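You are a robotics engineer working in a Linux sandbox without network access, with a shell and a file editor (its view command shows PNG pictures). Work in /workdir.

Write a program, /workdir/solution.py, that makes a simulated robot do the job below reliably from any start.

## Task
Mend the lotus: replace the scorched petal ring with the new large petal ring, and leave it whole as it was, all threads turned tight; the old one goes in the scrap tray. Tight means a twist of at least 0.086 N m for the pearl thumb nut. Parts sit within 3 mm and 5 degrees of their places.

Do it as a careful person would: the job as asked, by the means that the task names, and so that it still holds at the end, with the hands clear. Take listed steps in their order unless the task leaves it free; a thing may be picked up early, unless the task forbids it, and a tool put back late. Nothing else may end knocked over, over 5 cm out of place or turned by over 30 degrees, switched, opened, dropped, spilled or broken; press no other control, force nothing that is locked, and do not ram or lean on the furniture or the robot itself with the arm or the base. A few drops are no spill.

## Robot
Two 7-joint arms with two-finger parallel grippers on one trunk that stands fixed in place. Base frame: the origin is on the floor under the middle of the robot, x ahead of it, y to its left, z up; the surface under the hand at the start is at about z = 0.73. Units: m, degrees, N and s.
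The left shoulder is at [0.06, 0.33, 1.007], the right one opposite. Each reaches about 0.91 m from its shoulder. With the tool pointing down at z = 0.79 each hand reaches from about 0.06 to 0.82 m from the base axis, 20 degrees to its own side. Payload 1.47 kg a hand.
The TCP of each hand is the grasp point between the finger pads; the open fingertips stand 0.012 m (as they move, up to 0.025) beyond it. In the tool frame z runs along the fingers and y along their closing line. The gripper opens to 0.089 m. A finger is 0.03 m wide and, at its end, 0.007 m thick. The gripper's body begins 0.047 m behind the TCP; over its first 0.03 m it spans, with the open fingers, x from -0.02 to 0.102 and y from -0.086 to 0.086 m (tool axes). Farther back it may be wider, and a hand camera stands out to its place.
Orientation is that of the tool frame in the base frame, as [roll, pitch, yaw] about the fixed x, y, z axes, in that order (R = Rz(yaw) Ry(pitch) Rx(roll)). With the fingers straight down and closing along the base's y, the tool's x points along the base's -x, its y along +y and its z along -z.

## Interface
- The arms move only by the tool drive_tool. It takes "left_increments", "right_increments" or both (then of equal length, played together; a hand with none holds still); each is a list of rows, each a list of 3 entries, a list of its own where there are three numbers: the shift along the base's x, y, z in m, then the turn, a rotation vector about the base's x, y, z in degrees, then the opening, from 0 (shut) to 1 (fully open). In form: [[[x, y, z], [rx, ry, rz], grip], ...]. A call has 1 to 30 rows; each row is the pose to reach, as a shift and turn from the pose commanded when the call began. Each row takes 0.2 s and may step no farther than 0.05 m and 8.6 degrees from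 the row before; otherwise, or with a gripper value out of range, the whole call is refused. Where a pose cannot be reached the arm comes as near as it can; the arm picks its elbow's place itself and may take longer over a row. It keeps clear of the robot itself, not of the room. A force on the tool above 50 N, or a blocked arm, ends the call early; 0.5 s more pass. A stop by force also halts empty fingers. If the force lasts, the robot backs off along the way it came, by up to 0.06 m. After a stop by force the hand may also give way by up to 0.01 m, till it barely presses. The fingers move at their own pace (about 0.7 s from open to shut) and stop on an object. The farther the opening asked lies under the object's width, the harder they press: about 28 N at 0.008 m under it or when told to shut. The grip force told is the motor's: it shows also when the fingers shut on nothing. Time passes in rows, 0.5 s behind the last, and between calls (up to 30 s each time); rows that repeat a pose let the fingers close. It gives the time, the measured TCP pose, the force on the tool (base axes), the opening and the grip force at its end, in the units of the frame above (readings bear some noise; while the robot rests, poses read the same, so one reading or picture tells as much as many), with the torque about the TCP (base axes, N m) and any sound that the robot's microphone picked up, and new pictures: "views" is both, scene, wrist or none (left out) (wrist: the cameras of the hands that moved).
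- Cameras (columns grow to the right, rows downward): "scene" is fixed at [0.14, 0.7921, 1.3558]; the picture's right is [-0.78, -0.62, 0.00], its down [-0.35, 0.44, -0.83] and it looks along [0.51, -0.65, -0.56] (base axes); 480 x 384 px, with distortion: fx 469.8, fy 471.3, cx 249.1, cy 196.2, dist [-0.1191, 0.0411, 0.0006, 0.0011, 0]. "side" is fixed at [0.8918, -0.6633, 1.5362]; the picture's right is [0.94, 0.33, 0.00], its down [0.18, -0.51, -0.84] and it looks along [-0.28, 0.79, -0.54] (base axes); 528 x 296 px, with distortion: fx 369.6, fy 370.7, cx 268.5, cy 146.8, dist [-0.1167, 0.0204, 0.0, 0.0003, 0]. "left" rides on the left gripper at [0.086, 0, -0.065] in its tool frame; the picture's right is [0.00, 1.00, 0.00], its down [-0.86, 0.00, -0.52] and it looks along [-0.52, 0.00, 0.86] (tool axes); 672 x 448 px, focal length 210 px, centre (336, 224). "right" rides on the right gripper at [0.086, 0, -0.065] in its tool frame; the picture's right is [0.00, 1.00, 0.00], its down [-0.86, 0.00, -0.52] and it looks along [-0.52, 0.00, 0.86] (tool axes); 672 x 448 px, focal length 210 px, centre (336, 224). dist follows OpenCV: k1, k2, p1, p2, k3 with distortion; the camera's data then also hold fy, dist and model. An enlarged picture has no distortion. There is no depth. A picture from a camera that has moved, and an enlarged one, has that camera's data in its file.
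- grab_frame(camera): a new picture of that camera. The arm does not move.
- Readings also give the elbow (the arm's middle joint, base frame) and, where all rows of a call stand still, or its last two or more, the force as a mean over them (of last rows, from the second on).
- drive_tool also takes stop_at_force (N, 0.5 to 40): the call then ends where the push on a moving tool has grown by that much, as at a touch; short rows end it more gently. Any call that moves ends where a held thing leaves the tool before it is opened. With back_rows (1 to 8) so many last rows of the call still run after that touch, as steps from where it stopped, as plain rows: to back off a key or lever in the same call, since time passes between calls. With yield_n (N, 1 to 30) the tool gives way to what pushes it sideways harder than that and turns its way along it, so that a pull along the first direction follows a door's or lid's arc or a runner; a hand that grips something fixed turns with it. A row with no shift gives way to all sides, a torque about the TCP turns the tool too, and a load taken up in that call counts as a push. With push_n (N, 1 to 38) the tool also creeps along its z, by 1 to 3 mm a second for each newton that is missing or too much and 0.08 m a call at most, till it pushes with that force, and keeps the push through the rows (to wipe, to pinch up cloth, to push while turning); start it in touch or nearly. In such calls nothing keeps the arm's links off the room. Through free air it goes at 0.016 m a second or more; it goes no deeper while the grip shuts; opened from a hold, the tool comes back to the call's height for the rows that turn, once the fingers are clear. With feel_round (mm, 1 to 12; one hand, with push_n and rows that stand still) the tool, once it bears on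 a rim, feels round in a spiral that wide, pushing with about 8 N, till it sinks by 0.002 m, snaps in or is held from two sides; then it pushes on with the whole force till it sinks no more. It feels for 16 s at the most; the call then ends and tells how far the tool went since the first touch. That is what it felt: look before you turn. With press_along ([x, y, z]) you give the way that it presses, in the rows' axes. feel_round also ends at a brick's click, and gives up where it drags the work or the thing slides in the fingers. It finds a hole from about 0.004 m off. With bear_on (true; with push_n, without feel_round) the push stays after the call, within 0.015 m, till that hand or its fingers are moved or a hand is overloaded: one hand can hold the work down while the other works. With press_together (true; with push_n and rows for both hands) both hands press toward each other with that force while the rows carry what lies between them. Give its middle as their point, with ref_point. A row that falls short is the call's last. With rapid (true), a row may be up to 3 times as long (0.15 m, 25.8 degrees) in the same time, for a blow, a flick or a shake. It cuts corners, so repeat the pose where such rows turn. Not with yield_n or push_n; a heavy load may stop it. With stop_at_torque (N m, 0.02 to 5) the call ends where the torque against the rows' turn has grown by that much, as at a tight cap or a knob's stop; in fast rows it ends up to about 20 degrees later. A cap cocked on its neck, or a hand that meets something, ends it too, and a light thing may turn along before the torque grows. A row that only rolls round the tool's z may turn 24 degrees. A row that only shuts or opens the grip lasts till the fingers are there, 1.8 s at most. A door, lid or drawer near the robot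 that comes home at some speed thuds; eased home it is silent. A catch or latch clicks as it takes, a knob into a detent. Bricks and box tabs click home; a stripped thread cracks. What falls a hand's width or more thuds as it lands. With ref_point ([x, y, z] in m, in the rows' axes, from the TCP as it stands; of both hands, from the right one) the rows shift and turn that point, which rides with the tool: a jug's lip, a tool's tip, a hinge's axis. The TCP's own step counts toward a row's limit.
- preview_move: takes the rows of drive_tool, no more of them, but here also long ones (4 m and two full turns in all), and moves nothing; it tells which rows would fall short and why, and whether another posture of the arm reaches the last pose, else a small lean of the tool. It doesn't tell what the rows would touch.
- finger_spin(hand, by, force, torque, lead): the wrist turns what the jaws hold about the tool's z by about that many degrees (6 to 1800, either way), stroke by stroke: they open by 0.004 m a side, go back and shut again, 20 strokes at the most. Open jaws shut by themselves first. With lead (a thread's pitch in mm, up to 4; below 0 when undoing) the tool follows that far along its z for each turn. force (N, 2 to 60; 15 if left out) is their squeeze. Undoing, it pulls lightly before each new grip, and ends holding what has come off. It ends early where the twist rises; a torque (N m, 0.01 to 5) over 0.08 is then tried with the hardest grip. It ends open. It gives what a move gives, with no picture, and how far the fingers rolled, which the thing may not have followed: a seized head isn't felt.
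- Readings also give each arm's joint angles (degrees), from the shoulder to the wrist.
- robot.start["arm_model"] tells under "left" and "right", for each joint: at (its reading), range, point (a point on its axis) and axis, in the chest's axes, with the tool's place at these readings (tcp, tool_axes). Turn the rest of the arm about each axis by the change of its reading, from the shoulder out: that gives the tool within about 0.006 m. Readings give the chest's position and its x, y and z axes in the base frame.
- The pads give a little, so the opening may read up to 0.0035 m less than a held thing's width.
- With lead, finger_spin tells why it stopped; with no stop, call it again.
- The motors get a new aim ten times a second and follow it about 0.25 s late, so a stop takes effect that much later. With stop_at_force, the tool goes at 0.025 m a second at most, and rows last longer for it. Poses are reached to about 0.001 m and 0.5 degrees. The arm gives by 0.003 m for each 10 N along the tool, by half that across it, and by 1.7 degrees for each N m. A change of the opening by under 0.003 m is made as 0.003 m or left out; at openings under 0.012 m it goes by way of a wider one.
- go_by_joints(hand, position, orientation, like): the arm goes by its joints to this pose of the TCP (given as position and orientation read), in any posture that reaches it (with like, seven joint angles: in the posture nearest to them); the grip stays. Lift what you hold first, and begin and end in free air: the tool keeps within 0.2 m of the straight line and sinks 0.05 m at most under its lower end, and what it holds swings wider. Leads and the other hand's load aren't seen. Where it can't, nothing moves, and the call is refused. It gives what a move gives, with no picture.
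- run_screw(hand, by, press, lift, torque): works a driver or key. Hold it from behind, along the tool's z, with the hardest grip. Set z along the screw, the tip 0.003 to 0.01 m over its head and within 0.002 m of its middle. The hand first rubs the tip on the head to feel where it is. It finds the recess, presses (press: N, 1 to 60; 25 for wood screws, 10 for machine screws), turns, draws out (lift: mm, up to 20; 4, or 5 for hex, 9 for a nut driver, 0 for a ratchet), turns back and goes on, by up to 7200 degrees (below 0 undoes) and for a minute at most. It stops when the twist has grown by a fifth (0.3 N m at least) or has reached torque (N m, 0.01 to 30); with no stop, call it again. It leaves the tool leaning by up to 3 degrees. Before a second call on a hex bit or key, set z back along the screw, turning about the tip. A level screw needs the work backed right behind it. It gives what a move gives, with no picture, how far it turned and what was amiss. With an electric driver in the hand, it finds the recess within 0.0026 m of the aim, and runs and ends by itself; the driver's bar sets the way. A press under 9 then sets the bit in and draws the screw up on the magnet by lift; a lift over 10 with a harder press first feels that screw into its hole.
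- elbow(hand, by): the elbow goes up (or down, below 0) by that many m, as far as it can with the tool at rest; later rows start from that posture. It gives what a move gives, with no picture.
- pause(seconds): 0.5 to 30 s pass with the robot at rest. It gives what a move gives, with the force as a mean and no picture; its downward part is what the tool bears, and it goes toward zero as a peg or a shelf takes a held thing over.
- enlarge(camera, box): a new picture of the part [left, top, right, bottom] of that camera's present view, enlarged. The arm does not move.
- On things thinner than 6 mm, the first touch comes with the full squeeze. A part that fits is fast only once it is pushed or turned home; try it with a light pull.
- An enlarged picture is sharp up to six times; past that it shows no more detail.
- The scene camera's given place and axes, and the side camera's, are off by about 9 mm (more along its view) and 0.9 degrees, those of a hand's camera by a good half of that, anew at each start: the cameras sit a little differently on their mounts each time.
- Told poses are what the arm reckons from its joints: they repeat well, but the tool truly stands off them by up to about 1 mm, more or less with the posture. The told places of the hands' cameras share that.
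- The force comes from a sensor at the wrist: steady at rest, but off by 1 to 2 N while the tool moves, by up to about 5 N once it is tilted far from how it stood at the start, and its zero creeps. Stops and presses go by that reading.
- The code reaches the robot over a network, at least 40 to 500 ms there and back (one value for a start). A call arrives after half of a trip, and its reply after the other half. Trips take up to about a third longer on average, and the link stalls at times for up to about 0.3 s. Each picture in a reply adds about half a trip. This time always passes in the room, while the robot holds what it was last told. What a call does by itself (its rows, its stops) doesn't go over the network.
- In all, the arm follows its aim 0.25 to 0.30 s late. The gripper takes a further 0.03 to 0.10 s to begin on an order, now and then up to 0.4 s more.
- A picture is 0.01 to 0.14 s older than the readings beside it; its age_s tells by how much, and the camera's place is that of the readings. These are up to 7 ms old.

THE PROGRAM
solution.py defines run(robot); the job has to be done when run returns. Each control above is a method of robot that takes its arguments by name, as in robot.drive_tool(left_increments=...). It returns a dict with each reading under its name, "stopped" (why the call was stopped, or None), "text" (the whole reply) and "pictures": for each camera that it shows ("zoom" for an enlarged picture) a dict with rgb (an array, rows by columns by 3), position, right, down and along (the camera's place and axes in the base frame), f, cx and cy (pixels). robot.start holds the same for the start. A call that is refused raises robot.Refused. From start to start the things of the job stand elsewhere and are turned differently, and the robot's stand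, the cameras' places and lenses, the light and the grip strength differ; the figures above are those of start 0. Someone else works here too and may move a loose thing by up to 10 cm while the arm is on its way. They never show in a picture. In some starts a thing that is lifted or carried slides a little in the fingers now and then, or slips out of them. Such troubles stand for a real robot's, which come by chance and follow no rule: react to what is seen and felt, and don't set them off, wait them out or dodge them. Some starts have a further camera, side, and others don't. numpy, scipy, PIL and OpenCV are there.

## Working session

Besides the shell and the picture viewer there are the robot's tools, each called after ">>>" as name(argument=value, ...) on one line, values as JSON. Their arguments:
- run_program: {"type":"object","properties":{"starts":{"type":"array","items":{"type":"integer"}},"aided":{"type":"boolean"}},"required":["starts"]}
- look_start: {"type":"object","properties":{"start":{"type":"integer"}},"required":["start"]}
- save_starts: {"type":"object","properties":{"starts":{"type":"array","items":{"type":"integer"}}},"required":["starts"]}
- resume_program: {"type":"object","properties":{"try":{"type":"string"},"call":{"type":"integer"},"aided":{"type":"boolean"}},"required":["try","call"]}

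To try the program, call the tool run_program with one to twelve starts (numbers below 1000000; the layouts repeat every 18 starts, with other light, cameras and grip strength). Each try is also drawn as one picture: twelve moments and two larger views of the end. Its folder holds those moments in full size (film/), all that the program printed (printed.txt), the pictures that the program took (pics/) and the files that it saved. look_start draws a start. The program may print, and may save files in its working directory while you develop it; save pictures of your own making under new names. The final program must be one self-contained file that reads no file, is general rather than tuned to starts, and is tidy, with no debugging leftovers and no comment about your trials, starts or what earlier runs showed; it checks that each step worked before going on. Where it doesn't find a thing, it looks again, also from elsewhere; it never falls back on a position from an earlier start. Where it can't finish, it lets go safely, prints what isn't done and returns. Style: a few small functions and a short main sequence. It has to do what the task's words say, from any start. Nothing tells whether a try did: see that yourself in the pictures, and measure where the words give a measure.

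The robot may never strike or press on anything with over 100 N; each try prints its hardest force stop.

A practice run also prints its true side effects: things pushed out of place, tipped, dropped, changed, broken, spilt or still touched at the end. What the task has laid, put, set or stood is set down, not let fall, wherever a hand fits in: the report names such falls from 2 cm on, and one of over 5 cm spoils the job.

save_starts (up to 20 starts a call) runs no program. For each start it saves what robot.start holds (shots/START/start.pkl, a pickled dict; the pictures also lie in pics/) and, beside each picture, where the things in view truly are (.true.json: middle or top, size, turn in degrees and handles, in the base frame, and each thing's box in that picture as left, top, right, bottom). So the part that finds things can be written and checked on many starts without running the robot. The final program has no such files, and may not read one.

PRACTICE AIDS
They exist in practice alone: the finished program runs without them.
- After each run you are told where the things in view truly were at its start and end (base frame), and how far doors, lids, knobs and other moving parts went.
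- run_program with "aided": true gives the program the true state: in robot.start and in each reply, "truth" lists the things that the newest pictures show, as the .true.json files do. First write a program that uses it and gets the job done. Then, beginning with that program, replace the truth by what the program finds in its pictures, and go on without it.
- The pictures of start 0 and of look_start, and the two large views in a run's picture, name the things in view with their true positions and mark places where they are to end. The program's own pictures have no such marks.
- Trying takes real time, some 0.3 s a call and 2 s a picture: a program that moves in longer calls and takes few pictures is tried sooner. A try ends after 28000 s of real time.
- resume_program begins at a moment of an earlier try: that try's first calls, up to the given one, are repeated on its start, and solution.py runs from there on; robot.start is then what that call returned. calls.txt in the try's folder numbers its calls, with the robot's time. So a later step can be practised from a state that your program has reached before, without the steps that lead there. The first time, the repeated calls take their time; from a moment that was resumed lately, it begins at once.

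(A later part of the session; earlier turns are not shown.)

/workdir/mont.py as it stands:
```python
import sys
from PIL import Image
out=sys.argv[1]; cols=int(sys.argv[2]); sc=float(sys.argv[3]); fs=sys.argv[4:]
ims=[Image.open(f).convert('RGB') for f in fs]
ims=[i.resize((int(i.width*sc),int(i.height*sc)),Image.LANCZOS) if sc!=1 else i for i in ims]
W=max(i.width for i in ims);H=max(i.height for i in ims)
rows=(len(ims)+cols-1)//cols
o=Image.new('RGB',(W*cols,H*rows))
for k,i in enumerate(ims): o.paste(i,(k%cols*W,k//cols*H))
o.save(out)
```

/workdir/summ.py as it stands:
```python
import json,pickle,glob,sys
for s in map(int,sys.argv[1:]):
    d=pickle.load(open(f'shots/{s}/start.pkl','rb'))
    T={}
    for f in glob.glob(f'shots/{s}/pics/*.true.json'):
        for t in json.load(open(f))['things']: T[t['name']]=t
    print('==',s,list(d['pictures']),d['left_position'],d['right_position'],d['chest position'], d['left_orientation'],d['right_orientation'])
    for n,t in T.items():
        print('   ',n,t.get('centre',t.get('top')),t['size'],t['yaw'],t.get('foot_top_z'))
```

View /workdir/v/m1.png

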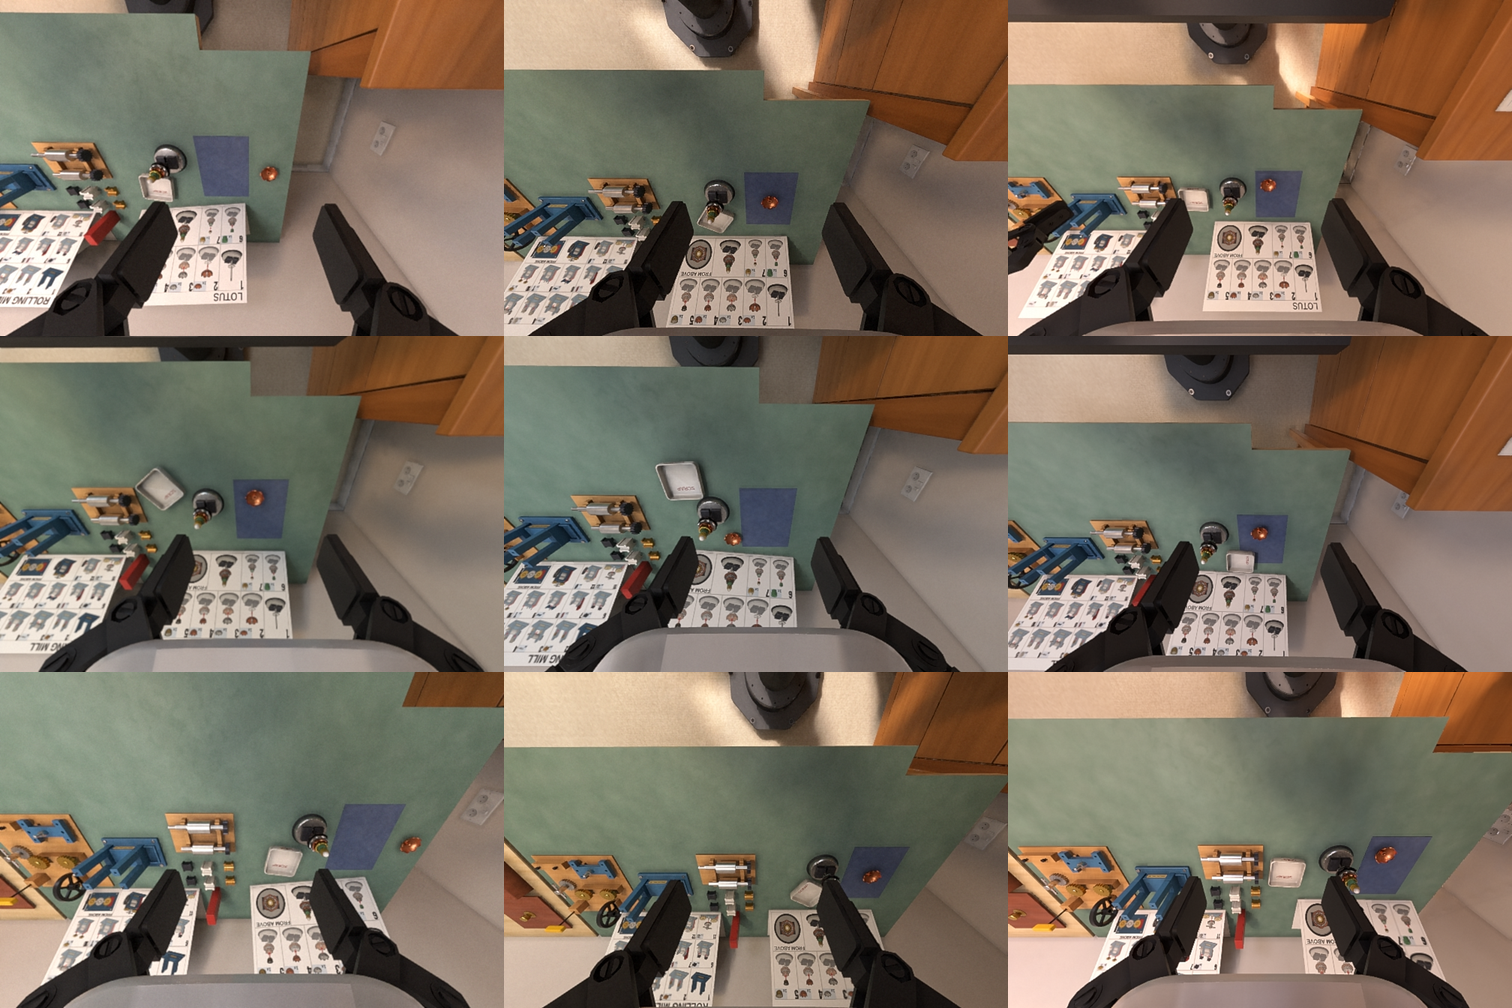

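```bash
cd /workdir; python - <<'E'
import pickle
d=pickle.load(open('shots/0/start.pkl','rb'))
m=d['arm_model']['left']
print(m)
E
grep -h -i -E "rolled|come off|twist" runs/00[345]*/printed.txt | cut -c1-330 | head -12
cat > lib.py <<'E'
import numpy as np, cv2, json, pickle
from scipy.spatial.transform import Rotation as Rot
from PIL import Image

OPEN = 0.0887
Z3 = np.zeros(3)
def tip_len(w):
    return np.interp(w, [0, .019, .028, .038, .048, .058, .07, .0887], [.0246, .0253, .025, .0243, .0233, .0218, .0188, .0125])

def down(yaw=0.0, lean=0.0):
    return Rot.from_euler('z', yaw, degrees=True) * Rot.from_euler('y', -lean, degrees=True) * Rot.from_euler('xyz', [180, 0, 180], degrees=True)

class Arm:
    def __init__(s, robot, hand):
        s.robot, s.hand = robot, hand
        s.take(robot.start)
        s.w = min(OPEN, s.r[hand + '_grip_width'])
        if s.r[hand + '_finger_force'] > 5: s.w = max(0, s.w - 0.008)
    def take(s, r):
        s.r = r; s.ap, s.aR = s.p, s.R
        return r
    @property
    def p(s): return np.array(s.r[s.hand + '_position'], float)
    @property
    def R(s): return Rot.from_euler('xyz', s.r[s.hand + '_orientation'], degrees=True)
    def get(s, k): return np.array(s.r[s.hand + '_' + k])
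    def rows(s, rows, views='none', blend=0.0, **kw):
        out = [[np.asarray(d, float).tolist(), np.asarray(w, float).tolist(), float(np.clip(g / OPEN, 0, 1))] for d, w, g in rows]
        s.r = s.robot.drive_tool(**{s.hand + '_increments': out}, views=views, **kw)
        s.ap = s.ap + rows[-1][0]; s.aR = Rot.from_rotvec(rows[-1][1], degrees=True) * s.aR
        s.w = rows[-1][2]
        s.e = s.p - s.ap
        if s.r['stopped'] or np.linalg.norm(s.e) > 0.004: s.take(s.r)
        elif blend:
            s.ap = s.ap + blend * s.e
            s.aR = Rot.from_rotvec(blend * (s.R * s.aR.inv()).as_rotvec()) * s.aR
        return s.r
    def grip(s, w, hold=0, **kw):
        return s.rows([(Z3, Z3, w)] * (1 + hold), **kw)
    def go(s, p=None, R=None, w=None, step=0.04, astep=8.0, hold=0, views='none', blend=0.3, **kw):
        p = s.ap if p is None else np.array(p, float)
        R = s.aR if R is None else R
        if w is not None: s.w = w
        while True:
            d = p - s.ap; a = (R * s.aR.inv()).as_rotvec(degrees=True)
            n = max(1, int(np.ceil(max(np.linalg.norm(d) / step, np.linalg.norm(a) / astep))))
            m = min(n, 30 - hold)
            rows = [(d * k / n, a * k / n, s.w) for k in range(1, m + 1)]
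            if m == n: rows += [rows[-1]] * hold
            s.rows(rows, views=views if m == n else 'none', blend=blend, **kw)
            if s.r['stopped'] or m == n: return s.r

def truth(r):
    t = r['truth']
    if isinstance(t, dict): t = t['things']
    return {x['name']: x for x in t}

def project(pic, P):
    d = np.asarray(P, float) - pic['position']
    z = d @ pic['along']
    return np.stack([pic['cx'] + pic['f'] * (d @ pic['right']) / z, pic['cy'] + pic['f'] * (d @ pic['down']) / z], -1)

def shot(A, name, P=None, half=60, box=None):
    if P is None and box is None:
        r = A.robot.grab_frame(camera=A.hand); z = r['pictures'][A.hand]
    else:
        if box is None:
            q = A.R.inv().apply(np.array(P) - A.p) - [0.086, 0, -0.065]
            d = q @ [-0.5176, 0, 0.8556]
            u, v = 336 + 210 * q[1] / d, 224 + 210 * (q @ [-0.8556, 0, -0.5176]) / d
            u = np.clip(u, half * 1.5, 672 - half * 1.5); v = np.clip(v, half, 448 - half)
            box = [int(u - half * 1.5), int(v - half), int(u + half * 1.5), int(v + half)]
        r = A.robot.enlarge(camera=A.hand, box=box); z = r['pictures']['zoom']
    if name:
        pickle.dump(dict(pic=z, r={k: v for k, v in r.items() if k != 'pictures'}, state={k: v for k, v in A.r.items() if k != 'pictures'}, hand=A.hand), open(name + '.pkl', 'wb'))
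    return r

def brief(r, J=False, h='left'):
    keys = ['position', 'orientation', 'ft_force', 'wrist_torque', 'grip_width', 'finger_force']
    extra = [l[:120] for l in r['text'].split('\n') if not l.startswith(('left', 'right', 'chest', 'time_s', 'stopped', 'picture'))]
    out = f"t={r['time_s']} " + ' '.join(str(r[h + '_' + k]).replace(', ', ' ') for k in keys)
    if J: out += f" j={np.round(r[h + '_joint angles']).astype(int)}"
    if r['stopped']: out += ' STOP ' + str(r['stopped'])[:70].replace('stopped in ', '').replace('(left hand)', '')
    return out + (f' {extra}' if extra else '')

def show(r, *names):
    T = truth(r)
    for n in T:
        if any(k in n for k in names): print('   ', n, T[n].get('centre'), T[n]['yaw'], T[n].get('tilt'), T[n].get('foot_top_z'))
E
cat lib.py > solution.py; cat >> solution.py <<'E'

def yaws(r):
    T = truth(r)
    return [T[n]['yaw'] for n in T if any(k in n for k in ['nut', 'pod', 'crown', 'small petal', 'silver', 'scorched', 'stem', 'vice'])], T['pearl thumb nut']['foot_top_z']

def run(robot):
    T = truth(robot.start)
    L = Arm(robot, 'left'); Rr = Arm(robot, 'right')
    Rr.go([0.38, -0.32, 1.1], down(-45))
    L.take(robot.go_by_joints(hand='left', position=[0.42, 0.2, 1.05], orientation=down(22.5).as_euler('xyz', degrees=True).tolist(), like=[20, -18, 0, 120, 0, 75, -137]))
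    c = np.array(T['pearl thumb nut']['centre'])
    P = lambda z: np.array([c[0], c[1], z])
    L.go(P(0.92), down(90), w=0.03)
    L.go(P(0.89)); L.go(P(0.88))
    L.go(P(0.8425 + tip_len(0.019)), hold=1); print('at', brief(L.r, 1), L.e)
    L.grip(0.008, 2); print('grip', brief(L.r))
    r = shot(L, None, P(0.85), 60); print([n for n in truth(r)])
    tot = 0
    for k, d in enumerate([2] * 10 + [5] * 4 + [-5] * 4 + [-2] * 40):
        tot += d
        L.rows([([0, 0, 0.0008 * d / 360], [0, 0, d], L.w)] * 2, views='wrist' if k % 3 == 0 else 'none')
        tq = [L.get('wrist_torque')[2]] + [robot.pause(seconds=0.5)['left_wrist_torque'][2] for i in range(1)]
        print(tot, L.get('orientation')[2], tq, L.get('ft_force'), yaws(L.r) if k % 3 == 0 else '', 'crack' if 'crack' in L.r['text'] else '')
        if np.mean(tq) > (0.16 if c[0] < 0.61 else 0.45) and d < 0: break
    L.grip(0.04); L.go(L.p + [0, 0, 0.05], views='wrist'); print(yaws(L.r))
E
python summ.py 0 3 5 7 | grep nut
```

```text
{'at': [-63.8, -21.64, 36.5, 106.63, 12.68, 91.04, 150.9], 'range': [[-175.0, 175.0], [-116.0, 118.0], [-175.0, 175.0], [-3.0, 181.0], [-175.0, 175.0], [-95.0, 178.0], [-175.0, 175.0]], 'point': [[0.06, 0.33, 0.0], [0.06, 0.33, 0.0], [0.0123, 0.233, 0.2723], [0.0576, 0.2544, 0.2879], [0.3641, 0.4052, 0.3697], [0.3641, 0.4052, 0.3697], [0.4305, 0.4421, 0.2727]], 'axis': [[0.0, 0.0, -1.0], [-0.8972, 0.4415, 0.0], [0.1629, 0.3309, -0.9295], [-0.4771, 0.851, 0.2194], [-0.8741, -0.4854, -0.0181], [-0.4855, 0.8742, -0.0001], [0.0, 0.0001, 1.0]], 'slides': [False, False, False, False, False, False, False], 'tcp': [0.4305, 0.442, 0.1229], 'tool_axes': [[-1.0, 0.0009, 0.0], [0.0009, 1.0, -0.0001], [0.0, -0.0001, -1.0]]}
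fingers rolled: -360.0
fingers rolled: -900.0
t=240.8 [0.5973, 0.1796, 0.8786] [179.6, 1.3, 144.7] [0.2, -0.3, -0.2] [0.06, 0.05, -0.01] 0.0184 27.9 stopped=it has come off its thread and is still held ['fingers rolled: -910.0', 'strokes: 6', 'stopped: it has come off its thread and is still held']
    pearl thumb nut [0.598, 0.18, 0.851] [0.019, 0.019, 0.022] -90.0 [0.84, 0.862]
    pearl thumb nut [0.648, 0.13, 0.851] [0.019, 0.019, 0.022] -90.0 [0.84, 0.862]
    pearl thumb nut [0.648, 0.08, 0.851] [0.019, 0.019, 0.022] -90.0 [0.84, 0.862]
    pearl thumb nut [0.548, 0.13, 0.851] [0.019, 0.019, 0.022] -90.0 [0.84, 0.862]
```

>>> run_program(starts=[0,3], aided=true)

```text
start 0: the program ran to its end; ended at 156 s after 126 calls; force stops 0; side effects: none; picture: runs/007_start0/film.png
truly, at the start (base frame, m): large petal ring middle [0.645, 0.502, 0.739], turned -42.0 degrees; silver petal ring middle [0.598, 0.18, 0.804], turned -67.0 degrees; small petal ring middle [0.598, 0.18, 0.813], turned -90.0 degrees; gilt stamen crown middle [0.598, 0.18, 0.822], turned -67.0 degrees; jade seed pod middle [0.598, 0.18, 0.831], turned -90.0 degrees; pearl thumb nut middle [0.598, 0.18, 0.851], turned -90.0 degrees; scorched petal ring middle [0.598, 0.18, 0.795], turned -90.0 degrees; scrap dish top [0.71, 0.109, 0.734], turned -99.0 degrees; long roller middle [0.575, -0.141, 0.761], turned -180.0 degrees; short roller middle [0.647, -0.13, 0.761], turned -180.0 degrees; roller rest middle [0.61, -0.14, 0.746], turned -90.0 degrees; index card middle [0.21, 0.72, 0.926], turned 0.0 degrees; scrap tray middle [0.71, 0.109, 0.742], turned -99.0 degrees; bronze bearing middle [0.733, -0.07, 0.739], turned -90.0 degrees
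truly, at the end (base frame, m): large petal ring middle [0.645, 0.502, 0.739], turned -42.0 degrees; silver petal ring middle [0.598, 0.18, 0.804], turned -73.0 degrees; small petal ring middle [0.598, 0.18, 0.813], turned -98.0 degrees; gilt stamen crown middle [0.598, 0.18, 0.822], turned -78.0 degrees; jade seed pod middle [0.598, 0.18, 0.831], turned -104.0 degrees; pearl thumb nut middle [0.598, 0.18, 0.851], turned -109.0 degrees; scorched petal ring middle [0.598, 0.18, 0.795], turned -93.0 degrees; scrap dish top [0.71, 0.109, 0.734], turned -99.0 degrees; scrap tray middle [0.71, 0.109, 0.742], turned -99.0 degrees; lotus leaflet middle [0.907, 0.22, 0.863], turned -84.0 degrees; bronze bearing middle [0.733, -0.07, 0.739], turned -90.0 degrees; long roller middle [0.575, -0.141, 0.761], turned -180.0 degrees; short roller middle [0.647, -0.13, 0.761], turned -180.0 degrees; roller rest middle [0.61, -0.14, 0.746], turned -90.0 degrees; bronze bearing middle [0.801, -0.07, 0.739], turned -90.0 degrees; white nylon saddle middle [0.733, -0.14, 0.749], turned -90.0 degrees
float64(0.04), 0.02] [ 0.3 -0.1  0. ]  
2 -88.1 [np.float64(0.05), 0.03] [ 0.2 -0.3 -0.1]  
0 -90.1 [np.float64(0.06), -0.02] [-0.5 -0.1  0.4] ([-69.0, -92.0, -70.0, -93.0, -90.0, -91.0], [0.84, 0.862]) 
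-2 -91.9 [np.float64(0.05), 0.02] [-1.3  0.   1.1]  
-4 -93.9 [np.float64(0.06), 0.03] [ 1.9 -0.5 -0.1]  
-6 -95.9 [np.float64(0.06), 0.02] [ 2.  -0.4 -0.1] ([-69.0, -93.0, -71.0, -95.0, -95.0, -91.0], [0.84, 0.862]) 
-8 -98.0 [np.float64(0.06), 0.01] [-1.1  0.3  1.2]  
-10 -100.1 [np.float64(0.04), 0.01] [-0.7 -0.1  0.5]  
-12 -102.1 [np.float64(0.05), 0.02] [ 1.2 -0.4  0. ] ([-70.0, -93.0, -72.0, -96.0, -96.0, -91.0], [0.84, 0.862]) 
-14 -104.0 [np.float64(0.05), 0.02] [2.4 0.3 0.1]  
-16 -106.2 [np.float64(0.02), 0.0] [ 1.4 -0.3  0.1]  
-18 -107.8 [np.float64(0.07), -0.01] [ 1.1 -0.4  0.1] ([-70.0, -94.0, -72.0, -96.0, -97.0, -91.0], [0.84, 0.861]) 
-20 -109.9 [np.float64(0.08), -0.02] [ 0.9 -0.3 -0.2]  
-22 -112.0 [np.float64(0.09), 0.03] [ 0.8 -0.4  0. ]  
-24 -114.0 [np.float64(0.07), -0.01] [ 0.8 -0.3  0.1] ([-70.0, -94.0, -73.0, -97.0, -98.0, -91.0], [0.84, 0.861]) 
-26 -116.0 [np.float64(0.08), 0.04] [-0.4  0.   0.4]  
-28 -117.9 [np.float64(0.07), 0.03] [ 0.  -0.3  0.6]  
-30 -119.9 [np.float64(0.13), 0.04] [-0.6  0.4  0.7] ([-71.0, -95.0, -74.0, -99.0, -102.0, -92.0], [0.84, 0.861]) 
-32 -121.8 [np.float64(0.12), 0.08] [1.8 1.  0.2]  
-34 -123.8 [np.float64(0.15), 0.1] [-0.3  0.4  0.8]  
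-36 -125.7 [np.float64(0.14), 0.01] [ 0.8 -0.5  0.1] ([-71.0, -96.0, -76.0, -101.0, -106.0, -92.0], [0.84, 0.861]) 
-38 -127.8 [np.float64(0.15), 0.1] [-0.5  0.3  1. ]  
-40 -129.9 [np.float64(0.11), 0.09] [2.9 0.4 0.2]  
-42 -131.9 [np.float64(0.15), 0.09] [-0.6  0.7  1.7] ([-72.0, -97.0, -77.0, -102.0, -107.0, -92.0], [0.84, 0.861]) 
-44 -133.9 [np.float64(0.07), 0.09] [ 1.5 -0.8  0.1]  
-46 -135.8 [np.float64(0.08), 0.04] [-0.6 -0.4  0.9]  
-48 -137.7 [np.float64(0.08), 0.03] [ 1.5 -0.5  0. ] ([-72.0, -98.0, -78.0, -103.0, -108.0, -92.0], [0.84, 0.861]) 
-50 -139.8 [np.float64(0.06), 0.04] [-0.9 -0.4  0.7]  
-52 -141.9 [np.float64(0.11), 0.06] [ 2.3 -0.1 -0.1]  
-54 -143.9 [np.float64(0.09), -0.03] [-0.3  0.2  1. ] ([-73.0, -98.0, -78.0, -104.0, -109.0, -93.0], [0.84, 0.861]) 
-56 -146.0 [np.float64(0.03), -0.01] [ 1.2 -0.4  0.1]  
-58 -148.0 [np.float64(0.06), 0.0] [-1.2  0.2  1.1]  
-60 -150.1 [np.float64(0.04), 0.0] [ 0.3 -0.5  0.1] ([-73.0, -98.0, -78.0, -104.0, -109.0, -93.0], [0.84, 0.861]) 
([-73.0, -98.0, -78.0, -104.0, -109.0, -93.0], [0.84, 0.861])

start 3: the program ran to its end; ended at 162 s after 126 calls; force stops 0; side effects: none; picture: runs/007_start3/film.png
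truly, at the start (base frame, m): large petal ring middle [0.68, 0.299, 0.741], turned -130.0 degrees; silver petal ring middle [0.648, 0.13, 0.804], turned -67.0 degrees; small petal ring middle [0.648, 0.13, 0.813], turned -90.0 degrees; gilt stamen crown middle [0.648, 0.13, 0.822], turned -67.0 degrees; jade seed pod middle [0.648, 0.13, 0.831], turned -90.0 degrees; pearl thumb nut middle [0.648, 0.13, 0.851], turned -90.0 degrees; scorched petal ring middle [0.648, 0.13, 0.795], turned -90.0 degrees; scrap dish top [0.767, 0.104, 0.734], turned 148.0 degrees; long roller middle [0.625, -0.191, 0.761], turned -180.0 degrees
truly, at the end (base frame, m): large petal ring middle [0.68, 0.299, 0.741], turned -130.0 degrees; silver petal ring middle [0.648, 0.13, 0.804], turned -72.0 degrees; small petal ring middle [0.648, 0.13, 0.813], turned -97.0 degrees; gilt stamen crown middle [0.648, 0.13, 0.822], turned -78.0 degrees; jade seed pod middle [0.648, 0.13, 0.831], turned -103.0 degrees; pearl thumb nut middle [0.648, 0.13, 0.851], turned -109.0 degrees; scorched petal ring middle [0.648, 0.13, 0.795], turned -92.0 degrees; scrap dish top [0.767, 0.104, 0.734], turned 148.0 degrees; scrap tray middle [0.767, 0.104, 0.742], turned 148.0 degrees; bronze bearing middle [0.783, -0.12, 0.739], turned -90.0 degrees; lotus leaflet middle [0.975, 0.17, 0.863], turned -90.0 degrees; long roller middle [0.625, -0.191, 0.761], turned -180.0 degrees; short roller middle [0.697, -0.18, 0.761], turned -180.0 degrees; roller rest middle [0.66, -0.19, 0.746], turned -90.0 degrees; bronze bearing middle [0.851, -0.12, 0.739], turned -90.0 degrees; white nylon saddle middle [0.783, -0.19, 0.749], turned -90.0 degrees
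0.84, 0.862]) 
4 -85.7 [np.float64(0.03), 0.01] [-0.1  0.2  0.1]  
2 -87.8 [np.float64(0.01), 0.02] [0.3 0.2 0.2]  
0 -89.7 [np.float64(0.05), 0.02] [-1.1  0.5  1.4] ([-69.0, -92.0, -70.0, -93.0, -90.0, -91.0], [0.84, 0.862]) 
-2 -91.7 [np.float64(0.04), 0.03] [-1.1  0.1  0.7]  
-4 -93.5 [np.float64(0.06), 0.02] [ 1.3 -0.6  0. ]  
-6 -95.6 [np.float64(0.05), 0.01] [-0.9  0.4  1. ] ([-69.0, -92.0, -71.0, -94.0, -96.0, -91.0], [0.84, 0.861]) 
-8 -97.6 [np.float64(0.06), 0.02] [2.2 1.1 0. ]  
-10 -99.6 [np.float64(0.05), 0.01] [4.  0.6 0. ]  
-12 -101.6 [np.float64(0.05), 0.0] [-0.2  0.4  1.1] ([-69.0, -93.0, -71.0, -95.0, -97.0, -91.0], [0.84, 0.861]) 
-14 -103.7 [np.float64(0.06), 0.02] [1.3 0.  0. ]  
-16 -105.5 [np.float64(0.05), 0.01] [ 3.1  0.3 -0.1]  
-18 -107.7 [np.float64(0.0), -0.02] [-0.1  0.2  0.3] ([-70.0, -93.0, -72.0, -96.0, -97.0, -91.0], [0.84, 0.861]) 
-20 -109.7 [np.float64(0.04), 0.0] [0.4 0.1 0. ]  
-22 -111.5 [np.float64(0.06), 0.04] [ 0.6 -0.1  0.1]  
-24 -113.5 [np.float64(0.09), 0.02] [-0.6  0.8  1.1] ([-70.0, -94.0, -73.0, -97.0, -98.0, -91.0], [0.84, 0.861]) 
-26 -115.5 [np.float64(0.1), 0.05] [-0.4  0.5  0.7]  
-28 -117.5 [np.float64(0.09), 0.05] [-1.   0.7  0.9]  
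-30 -119.4 [np.float64(0.06), 0.06] [ 1.6 -0.4  0. ] ([-71.0, -95.0, -74.0, -98.0, -102.0, -91.0], [0.84, 0.861]) 
-32 -121.4 [np.float64(0.14), 0.02] [2.7 0.  0. ]  
-34 -123.6 [np.float64(0.1), 0.01] [0.6 0.2 0.3]  
-36 -125.2 [np.float64(0.18), 0.06] [ 1.3 -0.4  0.1] ([-71.0, -96.0, -75.0, -100.0, -105.0, -92.0], [0.84, 0.861]) 
-38 -127.3 [np.float64(0.1), 0.07] [0.6 0.1 0. ]  
-40 -129.2 [np.float64(0.11), 0.07] [ 3.  -0.3  0.1]  
-42 -131.5 [np.float64(0.13), 0.04] [0.2 0.3 0.6] ([-72.0, -97.0, -76.0, -102.0, -107.0, -92.0], [0.84, 0.861]) 
-44 -133.5 [np.float64(0.09), 0.03] [0.1 0.2 0.4]  
-46 -135.5 [np.float64(0.07), 0.05] [ 0.5 -0.2  0. ]  
-48 -137.5 [np.float64(0.09), 0.04] [-0.7  0.5  0.6] ([-72.0, -97.0, -77.0, -103.0, -108.0, -92.0], [0.84, 0.861]) 
-50 -139.5 [np.float64(0.12), 0.01] [-1.2  0.1  1.1]  
-52 -141.6 [np.float64(0.06), 0.04] [ 1.5 -0.6  0. ]  
-54 -143.6 [np.float64(0.09), 0.05] [-1.3  0.4  1. ] ([-72.0, -97.0, -77.0, -103.0, -109.0, -92.0], [0.84, 0.861]) 
-56 -145.6 [np.float64(0.07), -0.04] [-0.7  0.3  0.8]  
-58 -147.4 [np.float64(0.03), 0.0] [-0.4  0.2  0.5]  
-60 -149.5 [np.float64(0.04), -0.02] [ 0.6 -0.1  0. ] ([-72.0, -97.0, -78.0, -103.0, -109.0, -92.0], [0.84, 0.861]) 
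([-72.0, -97.0, -78.0, -103.0, -109.0, -92.0], [0.84, 0.861])
```

```bash
cd /workdir; head -22 runs/007_start0/printed.txt | sed 's/np.float64//' | cut -c1-200; tail -12 runs/007_start0/calls.txt | cut -c1-250
```

```text
at t=15.4 [0.5977 0.1806 0.8676] [-179.9 -0.2 -90.1] [0.0 0.0 0.1] [0.0 0.01 0.01] 0.0295 0.1 j=[ 17  23  -1 104   1  53 -75] [-0.0003  0.0006 -0.0002]
grip t=17.0 [0.5978 0.1805 0.8677] [-179.9 -0.2 -90.1] [-0.6 0.1 1.1] [-0.01 -0.06 0.01] 0.0187 28.2
['large petal ring', 'silver petal ring', 'small petal ring', 'gilt stamen crown', 'jade seed pod', 'pearl thumb nut', 'scorched petal ring', 'scrap dish', 'scrap tray', 'lotus leaflet', 'bronze beari
2 -88.1 [(-0.05), -0.04] [ 1.  -0.4  0.1] ([-67.0, -90.0, -67.0, -90.0, -88.0, -90.0], [0.84, 0.862]) 
4 -86.2 [(-0.06), -0.01] [ 1.4 -0.8  0.2]  
6 -84.2 [(-0.05), -0.03] [-0.8  0.   0.5]  
8 -82.0 [(-0.04), -0.02] [-0.2  0.3  0. ] ([-67.0, -90.0, -67.0, -90.0, -82.0, -90.0], [0.84, 0.862]) 
10 -80.2 [(-0.03), -0.01] [0.  0.1 0.2]  
12 -78.0 [(-0.02), -0.01] [-0.1 -0.4  0.2]  
14 -76.1 [(-0.04), -0.02] [-0.2 -0.5  0.1] ([-67.0, -90.0, -67.0, -90.0, -76.0, -90.0], [0.84, 0.862]) 
16 -74.2 [(-0.03), -0.02] [-0.2 -0.3  0. ]  
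18 -72.2 [(-0.02), -0.02] [-0.2 -0.3  0.1]  
20 -70.2 [(-0.02), 0.0] [-0.3 -0.2  0.1] ([-67.0, -90.0, -67.0, -90.0, -70.0, -90.0], [0.84, 0.862]) 
25 -65.1 [(-0.02), 0.0] [-0.3 -0.1  0.1]  
30 -60.3 [(0.0), 0.01] [-0.4 -0.7  0.2]  
35 -55.3 [(0.01), 0.01] [-0.3 -0.2  0.1] ([-67.0, -90.0, -67.0, -89.0, -55.0, -90.0], [0.84, 0.862]) 
40 -50.0 [(0.01), 0.01] [-0.2 -0.5  0.1]  
35 -55.2 [(0.01), 0.01] [ 0.  -0.5  0.2]  
30 -60.2 [(0.0), -0.01] [0.1 0.  0. ] ([-67.0, -90.0, -67.0, -90.0, -60.0, -90.0], [0.84, 0.862]) 
25 -64.9 [(0.02), 0.0] [ 0.4 -0.1  0. ]  
20 -70.1 [(0.02), 0.0] [ 0.2 -0.4  0. ]  
18 -72.2 [(0.01), 0.0] [0.3 0.1 0. ] ([-68.0, -90.0, -68.0, -90.0, -72.0, -90.0], [0.84, 0.862]) 
115 143.2 s drive_tool
116 144.3 s pause
117 145.4 s drive_tool
118 146.7 s pause
119 147.8 s drive_tool
120 149.0 s pause
121 150.1 s drive_tool
122 151.3 s pause
123 152.5 s drive_tool
124 153.7 s pause
125 154.9 s drive_tool
126 156.0 s drive_tool
```

```bash
cd /workdir; for s in 0 7; do tac runs/006_start$s/printed.txt | head -28 | tac | cut -c1-260 | sed 's/\[0.*\] 0 \[/ [/' ; echo; done
```

```text
turn t=431.3 [0.5984 0.1798 0.8694] [-179.9 0.0 -157.6] [-2.5 -1.8 0.4] [0.07 0.03 0.01] 0.0184 27.9
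back t=435.8 [0.5982 0.1795 0.87] [-179.9 0.2 124.5] [-1.5 -2.9 0.3] [0.11 0.06 0.01] 0.0187 28.2
    jade seed pod [0.598, 0.18, 0.822] -85.0 0 [0.813, 0.831]
    pearl thumb nut [0.598, 0.18, 0.853] 125.0 0 [0.842, 0.864]
turn t=439.1 [0.5983 0.1797 0.8693] [-179.8 0.1 -157.4] [-2.3 -2.4 0.3] [0.1 -0.01 0.01] 0.0187 28.2
back t=443.4 [0.5979 0.1797 0.8686] [-179.8 -0.1 124.7] [-2.2 -1.4 0.4] [0.05 0.1 0.01] 0.0184 26.8
    jade seed pod [0.598, 0.18, 0.822] -85.0 0 [0.813, 0.831]
    pearl thumb nut [0.598, 0.18, 0.852] -157.0 0 [0.841, 0.863]
t=471.6 [0.5981 0.1795 0.8676] [179.9 -0.4 -117.6] [0.0 -0.6 -0.4] [0.11 0.02 0.0] 0.0288 0.0 STOP the twist at the wrist rose to the torque asked for ['fingers rolled: 445.0', 'strokes: 4']
    large petal ring [0.645, 0.502, 0.739] -42.0 0 [0.73, 0.749]
    silver petal ring [0.499, 0.436, 0.739] -10.0 0 [0.73, 0.749]
    small petal ring [0.598, 0.18, 0.804] -97.0 0 [0.795, 0.814]
    gilt stamen crown [0.598, 0.18, 0.813] -61.0 0 [0.804, 0.822]
    jade seed pod [0.598, 0.18, 0.822] -85.0 0 [0.813, 0.831]
    pearl thumb nut [0.598, 0.18, 0.851] 95.0 0 [0.84, 0.862]
    scorched petal ring [0.598, 0.18, 0.795] -84.0 0 [0.786, 0.805]
    bronze bearing [0.801, -0.07, 0.739] -90.0 0 [0.73, 0.748]
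grip t=473.4 [0.5981 0.1795 0.8676] [179.9 -0.4 -117.6] [-0.1 -0.6 -0.1] [0.09 0.01 0.0] 0.0187 29.1
  tw -0.5 -117.9 [0.11 0.04 0.09]
  tw -0.5 -118.5 [0.12 0.04 0.1 ]
  tw -0.5 -118.9 [0.14 0.05 0.09]
  tw -0.5 -119.5 [0.15 0.03 0.08]
  tw -0.5 -120.0 [0.16 0.1  0.05]
  tw -0.5 -120.3 [0.14 0.04 0.09]
  tw -0.5 -121.0 [ 0.14 -0.01  0.08]
  tw -0.5 -121.3 [ 0.11 -0.01  0.08]
  tw -0.5 -121.9 [0.1  0.03 0.1 ]
  tw -0.5 -122.6 [0.12 0.01 0.08]

turn t=398.4 [0.5479 0.1299 0.8706] [179.7 0.1 -157.9] [-0.6 -0.6 0.0] [0.01 -0.03 0.01] 0.0187 28.3
back t=402.7 [0.5479 0.1295 0.8707] [-180.0 0.0 124.4] [-1.2 -1.2 -0.1] [0.01 -0.02 0.0] 0.0184 26.8
    jade seed pod [0.548, 0.13, 0.828] -81.0 4 [0.818, 0.837]
    pearl thumb nut [0.548, 0.13, 0.854] -37.0 0 [0.843, 0.865]
turn t=406.3 [0.5483 0.1299 0.87] [179.8 -0.1 -157.8] [-1.2 -0.2 -0.2] [0.04 -0.11 -0.01] 0.0184 27.0
back t=410.8 [0.5482 0.1294 0.8704] [-180.0 -0.1 124.5] [-2.8 -1.6 1.0] [0.01 -0.03 -0.01] 0.0187 28.4
    jade seed pod [0.548, 0.13, 0.828] -81.0 4 [0.818, 0.837]
    pearl thumb nut [0.548, 0.13, 0.854] 40.0 0 [0.843, 0.864]
turn t=414.1 [0.5484 0.13 0.8697] [179.8 0.0 -157.8] [-1.4 0.3 -0.2] [0.01 -0.1 0.0] 0.0187 28.0
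back t=418.4 [0.548 0.1298 0.8699] [180.0 0.0 124.1] [-2.4 -0.2 0.7] [-0.05 0.0 0.01] 0.0187 27.7
    jade seed pod [0.548, 0.13, 0.828] -81.0 4 [0.818, 0.837]
    pearl thumb nut [0.548, 0.13, 0.853] 118.0 0 [0.842, 0.864]
turn t=421.5 [0.548 0.1298 0.869] [179.9 0.1 -157.9] [-1.2 -0.5 -0.3] [0.02 -0.11 0.0] 0.0187 28.3
back t=425.8 [0.548 0.1295 0.869] [179.9 0.1 124.2] [-1.7 0.0 -0.2] [-0.04 -0.08 0.0] 0.0184 27.9
    jade seed pod [0.548, 0.13, 0.828] -81.0 4 [0.818, 0.837]
    pearl thumb nut [0.548, 0.13, 0.852] -164.0 0 [0.841, 0.863]
t=453.2 [0.5476 0.1297 0.8673] [-179.9 0.3 -116.4] [-0.6 0.2 -0.1] [-0.04 -0.05 -0.01] 0.0288 0.1 STOP the twist at the wrist rose to the torque asked for ['fingers rolled: 446.0', 'strokes: 4']
    large petal ring [0.524, 0.281, 0.741] 83.0 0 [0.732, 0.751]
    silver petal ring [0.547, 0.129, 0.805] -67.0 9 [0.791, 0.82]
    small petal ring [0.54, 0.117, 0.819] -43.0 71 [0.792, 0.846]
    gilt stamen crown [0.548, 0.131, 0.817] -27.0 6 [0.806, 0.828]
    jade seed pod [0.548, 0.13, 0.828] -81.0 4 [0.818, 0.837]
    pearl thumb nut [0.548, 0.13, 0.851] 84.0 0 [0.84, 0.862]
    scorched petal ring [0.548, 0.13, 0.795] -89.0 0 [0.786, 0.805]
    bronze bearing [0.751, -0.12, 0.739] -90.0 0 [0.73, 0.748]
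grip t=455.1 [0.5476 0.1297 0.8673] [-179.8 0.3 -116.4] [-0.9 0.1 -0.3] [-0.04 -0.08 0.03] 0.0187 28.5
  tw -0.5 -116.5 [-0.07 -0.1   0.19]
  tw -0.5 -116.6 [-0.04 -0.08  0.21]
```

```bash
cd /workdir; cat lib.py > solution.py; cat >> solution.py <<'E'

def yaws(r):
    T = truth(r)
    return [T[n]['yaw'] for n in ['scorched petal ring', 'silver petal ring', 'small petal ring', 'gilt stamen crown', 'jade seed pod', 'pearl thumb nut']]

def run(robot):
    T = truth(robot.start)
    L = Arm(robot, 'left'); Rr = Arm(robot, 'right')
    Rr.go([0.38, -0.32, 1.1], down(-45))
    L.take(robot.go_by_joints(hand='left', position=[0.42, 0.2, 1.05], orientation=down(22.5).as_euler('xyz', degrees=True).tolist(), like=[20, -18, 0, 120, 0, 75, -137]))
    c = np.array(T['pearl thumb nut']['centre'])
    P = lambda z: np.array([c[0], c[1], z])
    L.go(P(0.92), down(90), w=0.03)
    L.go(P(0.89)); L.go(P(0.88))
    home = P(0.8425 + tip_len(0.019))
    L.go(home, hold=1)
    look = lambda: yaws(robot.grab_frame(camera='left'))
    def loosen():
        L.go(home, down(90), w=0.028, astep=8)
        L.grip(0.0, 2)
        L.rows([([0, 0, 0.0008 * 15 * i / 360], [0, 0, 15 * i], L.w) for i in range(1, 7)] + [([0, 0, 0.0002], [0, 0, 90], 0)])
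        print('loose', look(), L.get('finger_force'))
    if c[0] < 0.61:
        for tq in [0.086, 0.11, 0.14, 0.18]:
            loosen()
            t0 = L.r['time_s']
            r = robot.finger_spin(hand='left', by=240, force=25, lead=0.8, torque=tq); L.take(r); L.w = 0.028
            print(tq, r['time_s'] - t0, brief(r)[-150:], look())
    else:
        for tq in [0.05, 0.07, 0.09, 0.11, 0.13]:
            loosen()
            L.rows([([0, 0, -0.0008 * 15 * i / 360], [0, 0, -15 * i], L.w) for i in range(1, 5)] + [([0, 0, -0.00013], [0, 0, -60], 0)])
            a = look()
            L.rows([([0, 0, -0.0008 * 2 * i / 360], [0, 0, -2 * i], L.w) for i in range(1, 31)], stop_at_torque=tq)
            print(tq, a, brief(L.r), look())
    L.grip(0.04); L.go(L.p + [0, 0, 0.05], views='wrist'); print(yaws(L.r))
E
```

```text
(no output)
```

>>> run_program(starts=[0,3], aided=true)

```text
start 0: the program ran to its end; ended at 97 s after 32 calls; force stops 0; side effects: none; picture: runs/008_start0/film.png
truly, at the start (base frame, m): large petal ring middle [0.645, 0.502, 0.739], turned -42.0 degrees; silver petal ring middle [0.598, 0.18, 0.804], turned -67.0 degrees; small petal ring middle [0.598, 0.18, 0.813], turned -90.0 degrees; gilt stamen crown middle [0.598, 0.18, 0.822], turned -67.0 degrees; jade seed pod middle [0.598, 0.18, 0.831], turned -90.0 degrees; pearl thumb nut middle [0.598, 0.18, 0.851], turned -90.0 degrees; scorched petal ring middle [0.598, 0.18, 0.795], turned -90.0 degrees; scrap dish top [0.71, 0.109, 0.734], turned -99.0 degrees; long roller middle [0.575, -0.141, 0.761], turned -180.0 degrees; short roller middle [0.647, -0.13, 0.761], turned -180.0 degrees; roller rest middle [0.61, -0.14, 0.746], turned -90.0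 degrees; index card middle [0.21, 0.72, 0.926], turned 0.0 degrees; scrap tray middle [0.71, 0.109, 0.742], turned -99.0 degrees; bronze bearing middle [0.733, -0.07, 0.739], turned -90.0 degrees
truly, at the end (base frame, m): large petal ring middle [0.645, 0.502, 0.739], turned -42.0 degrees; silver petal ring middle [0.598, 0.18, 0.804], turned -68.0 degrees; small petal ring middle [0.598, 0.18, 0.813], turned -91.0 degrees; gilt stamen crown middle [0.598, 0.18, 0.822], turned -68.0 degrees; jade seed pod middle [0.598, 0.18, 0.831], turned -91.0 degrees; pearl thumb nut middle [0.598, 0.18, 0.851], turned -107.0 degrees; scorched petal ring middle [0.598, 0.18, 0.795], turned -90.0 degrees; scrap dish top [0.71, 0.109, 0.734], turned -99.0 degrees; scrap tray middle [0.71, 0.109, 0.742], turned -99.0 degrees; lotus leaflet middle [0.907, 0.22, 0.863], turned -84.0 degrees; bronze bearing middle [0.733, -0.07, 0.739], turned -90.0 degrees; long roller middle [0.575, -0.141, 0.761], turned -180.0 degrees; short roller middle [0.647, -0.13, 0.761], turned -180.0 degrees; roller rest middle [0.61, -0.14, 0.746], turned -90.0 degrees; bronze bearing middle [0.801, -0.07, 0.739], turned -90.0 degrees; white nylon saddle middle [0.733, -0.14, 0.749], turned -90.0 degrees
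loose [-90.0, -67.0, -90.0, -67.0, -90.0, 0.0] 27.7
0.086 14.900000000000002  -97.9] [-0.1 -0.3 -0.1] [0.05 -0.02 -0.01] 0.0288 0.0 STOP the twist at the wrist rose to the torque asked for ['fingers rolled: 84.0', 'strokes: 3'] [-90.0, -68.0, -90.0, -68.0, -91.0, -86.0]
loose [-90.0, -68.0, -90.0, -68.0, -90.0, 5.0] 28.3
0.11 15.100000000000001  0.2 -54.3] [0.0 -0.2 0.2] [0.03 0.0 0.01] 0.0288 0.1 STOP the twist at the wrist rose to the torque asked for ['fingers rolled: 108.0', 'strokes: 3'] [-90.0, -68.0, -90.0, -68.0, -91.0, -99.0]
loose [-90.0, -68.0, -90.0, -68.0, -90.0, -13.0] 28.1
0.14 14.299999999999997 9 0.0 -91.4] [0.1 -0.1 0.0] [0.04 0.02 0.0] 0.0288 0.1 STOP the twist at the wrist rose to the torque asked for ['fingers rolled: 84.0', 'strokes: 3'] [-90.0, -68.0, -90.0, -68.0, -91.0, -106.0]
loose [-90.0, -68.0, -90.0, -68.0, -91.0, -17.0] 28.5
0.18 14.400000000000006 .1 -93.6] [0.2 -0.3 -0.1] [0.05 0.04 -0.01] 0.0288 0.1 STOP the twist at the wrist rose to the torque asked for ['fingers rolled: 84.0', 'strokes: 3'] [-90.0, -68.0, -91.0, -68.0, -91.0, -107.0]
[-90.0, -68.0, -91.0, -68.0, -91.0, -107.0]

start 3: the program ran to its end; ended at 83 s after 48 calls; force stops 0; side effects: none; picture: runs/008_start3/film.png
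truly, at the start (base frame, m): large petal ring middle [0.68, 0.299, 0.741], turned -130.0 degrees; silver petal ring middle [0.648, 0.13, 0.804], turned -67.0 degrees; small petal ring middle [0.648, 0.13, 0.813], turned -90.0 degrees; gilt stamen crown middle [0.648, 0.13, 0.822], turned -67.0 degrees; jade seed pod middle [0.648, 0.13, 0.831], turned -90.0 degrees; pearl thumb nut middle [0.648, 0.13, 0.851], turned -90.0 degrees; scorched petal ring middle [0.648, 0.13, 0.795], turned -90.0 degrees; scrap dish top [0.767, 0.104, 0.734], turned 148.0 degrees; long roller middle [0.625, -0.191, 0.761], turned -180.0 degrees
truly, at the end (base frame, m): large petal ring middle [0.68, 0.299, 0.741], turned -130.0 degrees; silver petal ring middle [0.648, 0.13, 0.804], turned -72.0 degrees; small petal ring middle [0.648, 0.13, 0.813], turned -96.0 degrees; gilt stamen crown middle [0.648, 0.13, 0.822], turned -76.0 degrees; jade seed pod middle [0.648, 0.13, 0.831], turned -101.0 degrees; pearl thumb nut middle [0.648, 0.13, 0.851], turned -90.0 degrees; scorched petal ring middle [0.648, 0.13, 0.795], turned -92.0 degrees; scrap dish top [0.767, 0.104, 0.734], turned 148.0 degrees; scrap tray middle [0.767, 0.104, 0.742], turned 148.0 degrees; bronze bearing middle [0.783, -0.12, 0.739], turned -90.0 degrees; lotus leaflet middle [0.975, 0.17, 0.863], turned -90.0 degrees; long roller middle [0.625, -0.191, 0.761], turned -180.0 degrees; short roller middle [0.697, -0.18, 0.761], turned -180.0 degrees; roller rest middle [0.66, -0.19, 0.746], turned -90.0 degrees; bronze bearing middle [0.851, -0.12, 0.739], turned -90.0 degrees; white nylon saddle middle [0.783, -0.19, 0.749], turned -90.0 degrees
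loose [-90.0, -67.0, -90.0, -67.0, -90.0, 1.0] 27.7
0.05 [-90.0, -67.0, -90.0, -67.0, -90.0, -60.0] t=22.4 [0.6476 0.1304 0.8677] [-179.9 0.1 -71.4] [0.1 0.1 0.3] [-0.01 0.0 -0.01] 0.0189 28.0 STOP row 8 : the torque grew by the amount asked; the [-90.0, -68.0, -91.0, -68.0, -91.0, -71.0]
loose [-90.0, -68.0, -90.0, -68.0, -91.0, 18.0] 28.2
0.07 [-90.0, -68.0, -90.0, -68.0, -91.0, -42.0] t=37.7 [0.648 0.1298 0.8673] [-180.0 0.0 -103.0] [-0.7 0.5 0.9] [0.01 0.07 -0.05] 0.0185 27.5 STOP row 23 : the torque grew by the amount asked; th [-91.0, -69.0, -92.0, -70.0, -94.0, -85.0]
loose [-91.0, -69.0, -92.0, -70.0, -93.0, 5.0] 27.4
0.09 [-91.0, -69.0, -92.0, -70.0, -93.0, -55.0] t=51.6 [0.648 0.1299 0.8679] [-180.0 0.1 -93.1] [0.2 0.2 0.1] [-0.02 0.01 -0.05] 0.0189 27.4 STOP row 18 : the torque grew by the amount asked; th [-91.0, -70.0, -93.0, -72.0, -96.0, -86.0]
loose [-91.0, -70.0, -93.0, -72.0, -96.0, 4.0] 28.2
0.11 [-91.0, -70.0, -93.0, -72.0, -96.0, -56.0] t=66.2 [0.6481 0.13 0.8679] [179.9 0.1 -92.7] [-0.4 0.3 0.8] [-0.02 0.11 -0.05] 0.0189 27.4 STOP row 18 : the torque grew by the amount asked; th [-92.0, -71.0, -95.0, -74.0, -99.0, -89.0]
loose [-92.0, -71.0, -95.0, -74.0, -99.0, 1.0] 27.3
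0.13 [-92.0, -71.0, -95.0, -74.0, -99.0, -59.0] t=80.0 [0.6481 0.13 0.8679] [179.8 0.0 -91.4] [1.1 -0.3 0.4] [0.0 -0.05 0.01] 0.0189 28.0 STOP row 17 : the torque grew by the amount asked; th [-92.0, -72.0, -96.0, -76.0, -101.0, -90.0]
[-92.0, -72.0, -96.0, -76.0, -101.0, -90.0]
```

```bash
cd /workdir; df -h . | tail -1; ls runs/006_start0/pics | head -8; cat runs/006_start0/pics/$(ls runs/006_start0/pics | grep zoom.json | head -1); python - <<'E'
import json,glob,numpy as np
for s in range(18):
    T={}
    for f in glob.glob(f'shots/{s}/pics/*.true.json'):
        for t in json.load(open(f))['things']: T[t['name']]=t
    c=np.array(T['pearl thumb nut']['centre'][:2]); r=np.array(T['large petal ring']['centre'][:2]); t=np.array(T['scrap tray']['centre'][:2])
    S=np.array([.06,.33])
    f=lambda p:f"rel {np.round(p-c,3)} d={np.linalg.norm(p-c):.3f} reach={np.linalg.norm(p-S):.3f}"
    print(s,c,'ring',f(r),'| tray',f(t),'| r-t',round(np.linalg.norm(r-t),3))
E
```

```text
/dev/vda        252G  1.9G   80G   3% /
000_left.json
000_left.png
000_right.json
000_right.png
000_scene.json
000_scene.png
000_side.json
000_side.png
{"position": [0.3199, 0.167, 0.8654], "right": [-0.3798, 0.9251, -0.0031], "down": [0.7912, 0.3266, 0.517], "along": [0.4793, 0.194, -0.856], "f": 470.2, "cx": 336.0, "cy": 9.0, "age_s": 0.032}0 [0.598 0.18 ] ring rel [0.047 0.322] d=0.325 reach=0.610 | tray rel [ 0.112 -0.071] d=0.133 reach=0.687 | r-t 0.398Traceback (most recent call last):
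  File "<stdin>", line 6, in <module>
KeyError: 'scrap tray'
```

```bash
cd /workdir; python - <<'E'
import json,glob,numpy as np
for s in range(18):
    T={}
    for f in glob.glob(f'shots/{s}/pics/*.true.json'):
        for t in json.load(open(f))['things']: T[t['name']]=t
    c=np.array(T['pearl thumb nut']['centre'][:2]); r=np.array(T['large petal ring']['centre'][:2]); t=T.get('scrap tray',T.get('scrap dish')); t=np.array(t.get('centre',t.get('top'))[:2])
    S=np.array([.06,.33])
    f=lambda p:f"rel {np.round(p-c,3)} d={np.linalg.norm(p-c):.3f} reach={np.linalg.norm(p-S):.3f}"
    print(s,c,'ring',f(r),'| tray',f(t),'| r-t',round(np.linalg.norm(r-t),3))
E
python mont.py v/m1.png 2 1.5 shots/0/pics/000_scene.png shots/0/pics/000_side.png; ls runs/006_start0/film | head -20
```

```text
0 [0.598 0.18 ] ring rel [0.047 0.322] d=0.325 reach=0.610 | tray rel [ 0.112 -0.071] d=0.133 reach=0.687 | r-t 0.398
1 [0.698 0.08 ] ring rel [-0.106  0.023] d=0.108 reach=0.578 | tray rel [-0.033 -0.122] d=0.126 reach=0.710 | r-t 0.162
2 [0.648 0.08 ] ring rel [0.118 0.089] d=0.148 reach=0.724 | tray rel [-0.071 -0.118] d=0.138 reach=0.635 | r-t 0.28
3 [0.648 0.13 ] ring rel [0.032 0.169] d=0.172 reach=0.621 | tray rel [ 0.119 -0.026] d=0.122 reach=0.742 | r-t 0.214
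4 [0.598 0.08 ] ring rel [-0.01   0.185] d=0.185 reach=0.532 | tray rel [ 0.101 -0.044] d=0.110 reach=0.703 | r-t 0.254
5 [0.648 0.08 ] ring rel [-0.026  0.133] d=0.136 reach=0.574 | tray rel [ 0.046 -0.152] d=0.159 reach=0.751 | r-t 0.294
6 [0.598 0.08 ] ring rel [-0.019  0.184] d=0.185 reach=0.523 | tray rel [ 0.098 -0.055] d=0.112 reach=0.705 | r-t 0.266
7 [0.548 0.13 ] ring rel [-0.024  0.151] d=0.153 reach=0.467 | tray rel [-0.053 -0.134] d=0.144 reach=0.548 | r-t 0.286
8 [0.548 0.08 ] ring rel [0.059 0.174] d=0.184 reach=0.552 | tray rel [-0.082 -0.116] d=0.142 reach=0.547 | r-t 0.322
9 [0.548 0.13 ] ring rel [-0.112  0.003] d=0.112 reach=0.424 | tray rel [ 0.131 -0.014] d=0.132 reach=0.655 | r-t 0.244
10 [0.598 0.08 ] ring rel [0.11  0.055] d=0.123 reach=0.677 | tray rel [-0.105 -0.07 ] d=0.126 reach=0.538 | r-t 0.249
11 [0.648 0.13 ] ring rel [ 0.129 -0.017] d=0.130 reach=0.749 | tray rel [-0.106 -0.098] d=0.144 reach=0.567 | r-t 0.249
12 [0.598 0.18 ] ring rel [0.044 0.209] d=0.214 reach=0.585 | tray rel [ 0.11  -0.119] d=0.162 reach=0.702 | r-t 0.335
13 [0.598 0.08 ] ring rel [0.082 0.184] d=0.201 reach=0.624 | tray rel [ 0.058 -0.129] d=0.141 reach=0.706 | r-t 0.314
14 [0.648 0.13 ] ring rel [-0.013  0.161] d=0.162 reach=0.576 | tray rel [0.135 0.086] d=0.160 reach=0.732 | r-t 0.166
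15 [0.598 0.08 ] ring rel [0.143 0.01 ] d=0.143 reach=0.722 | tray rel [-0.049 -0.111] d=0.121 reach=0.608 | r-t 0.227
16 [0.648 0.08 ] ring rel [0.128 0.008] d=0.128 reach=0.756 | tray rel [ 0.019 -0.121] d=0.122 reach=0.711 | r-t 0.169
17 [0.548 0.18 ] ring rel [0.021 0.248] d=0.249 reach=0.518 | tray rel [ 0.146 -0.071] d=0.162 reach=0.671 | r-t 0.343
00_0s.png
01_27s.png
02_48s.png
03_74s.png
04_106s.png
05_137s.png
06_163s.png
07_203s.png
08_254s.png
09_315s.png
10_394s.png
11_487s.png
```

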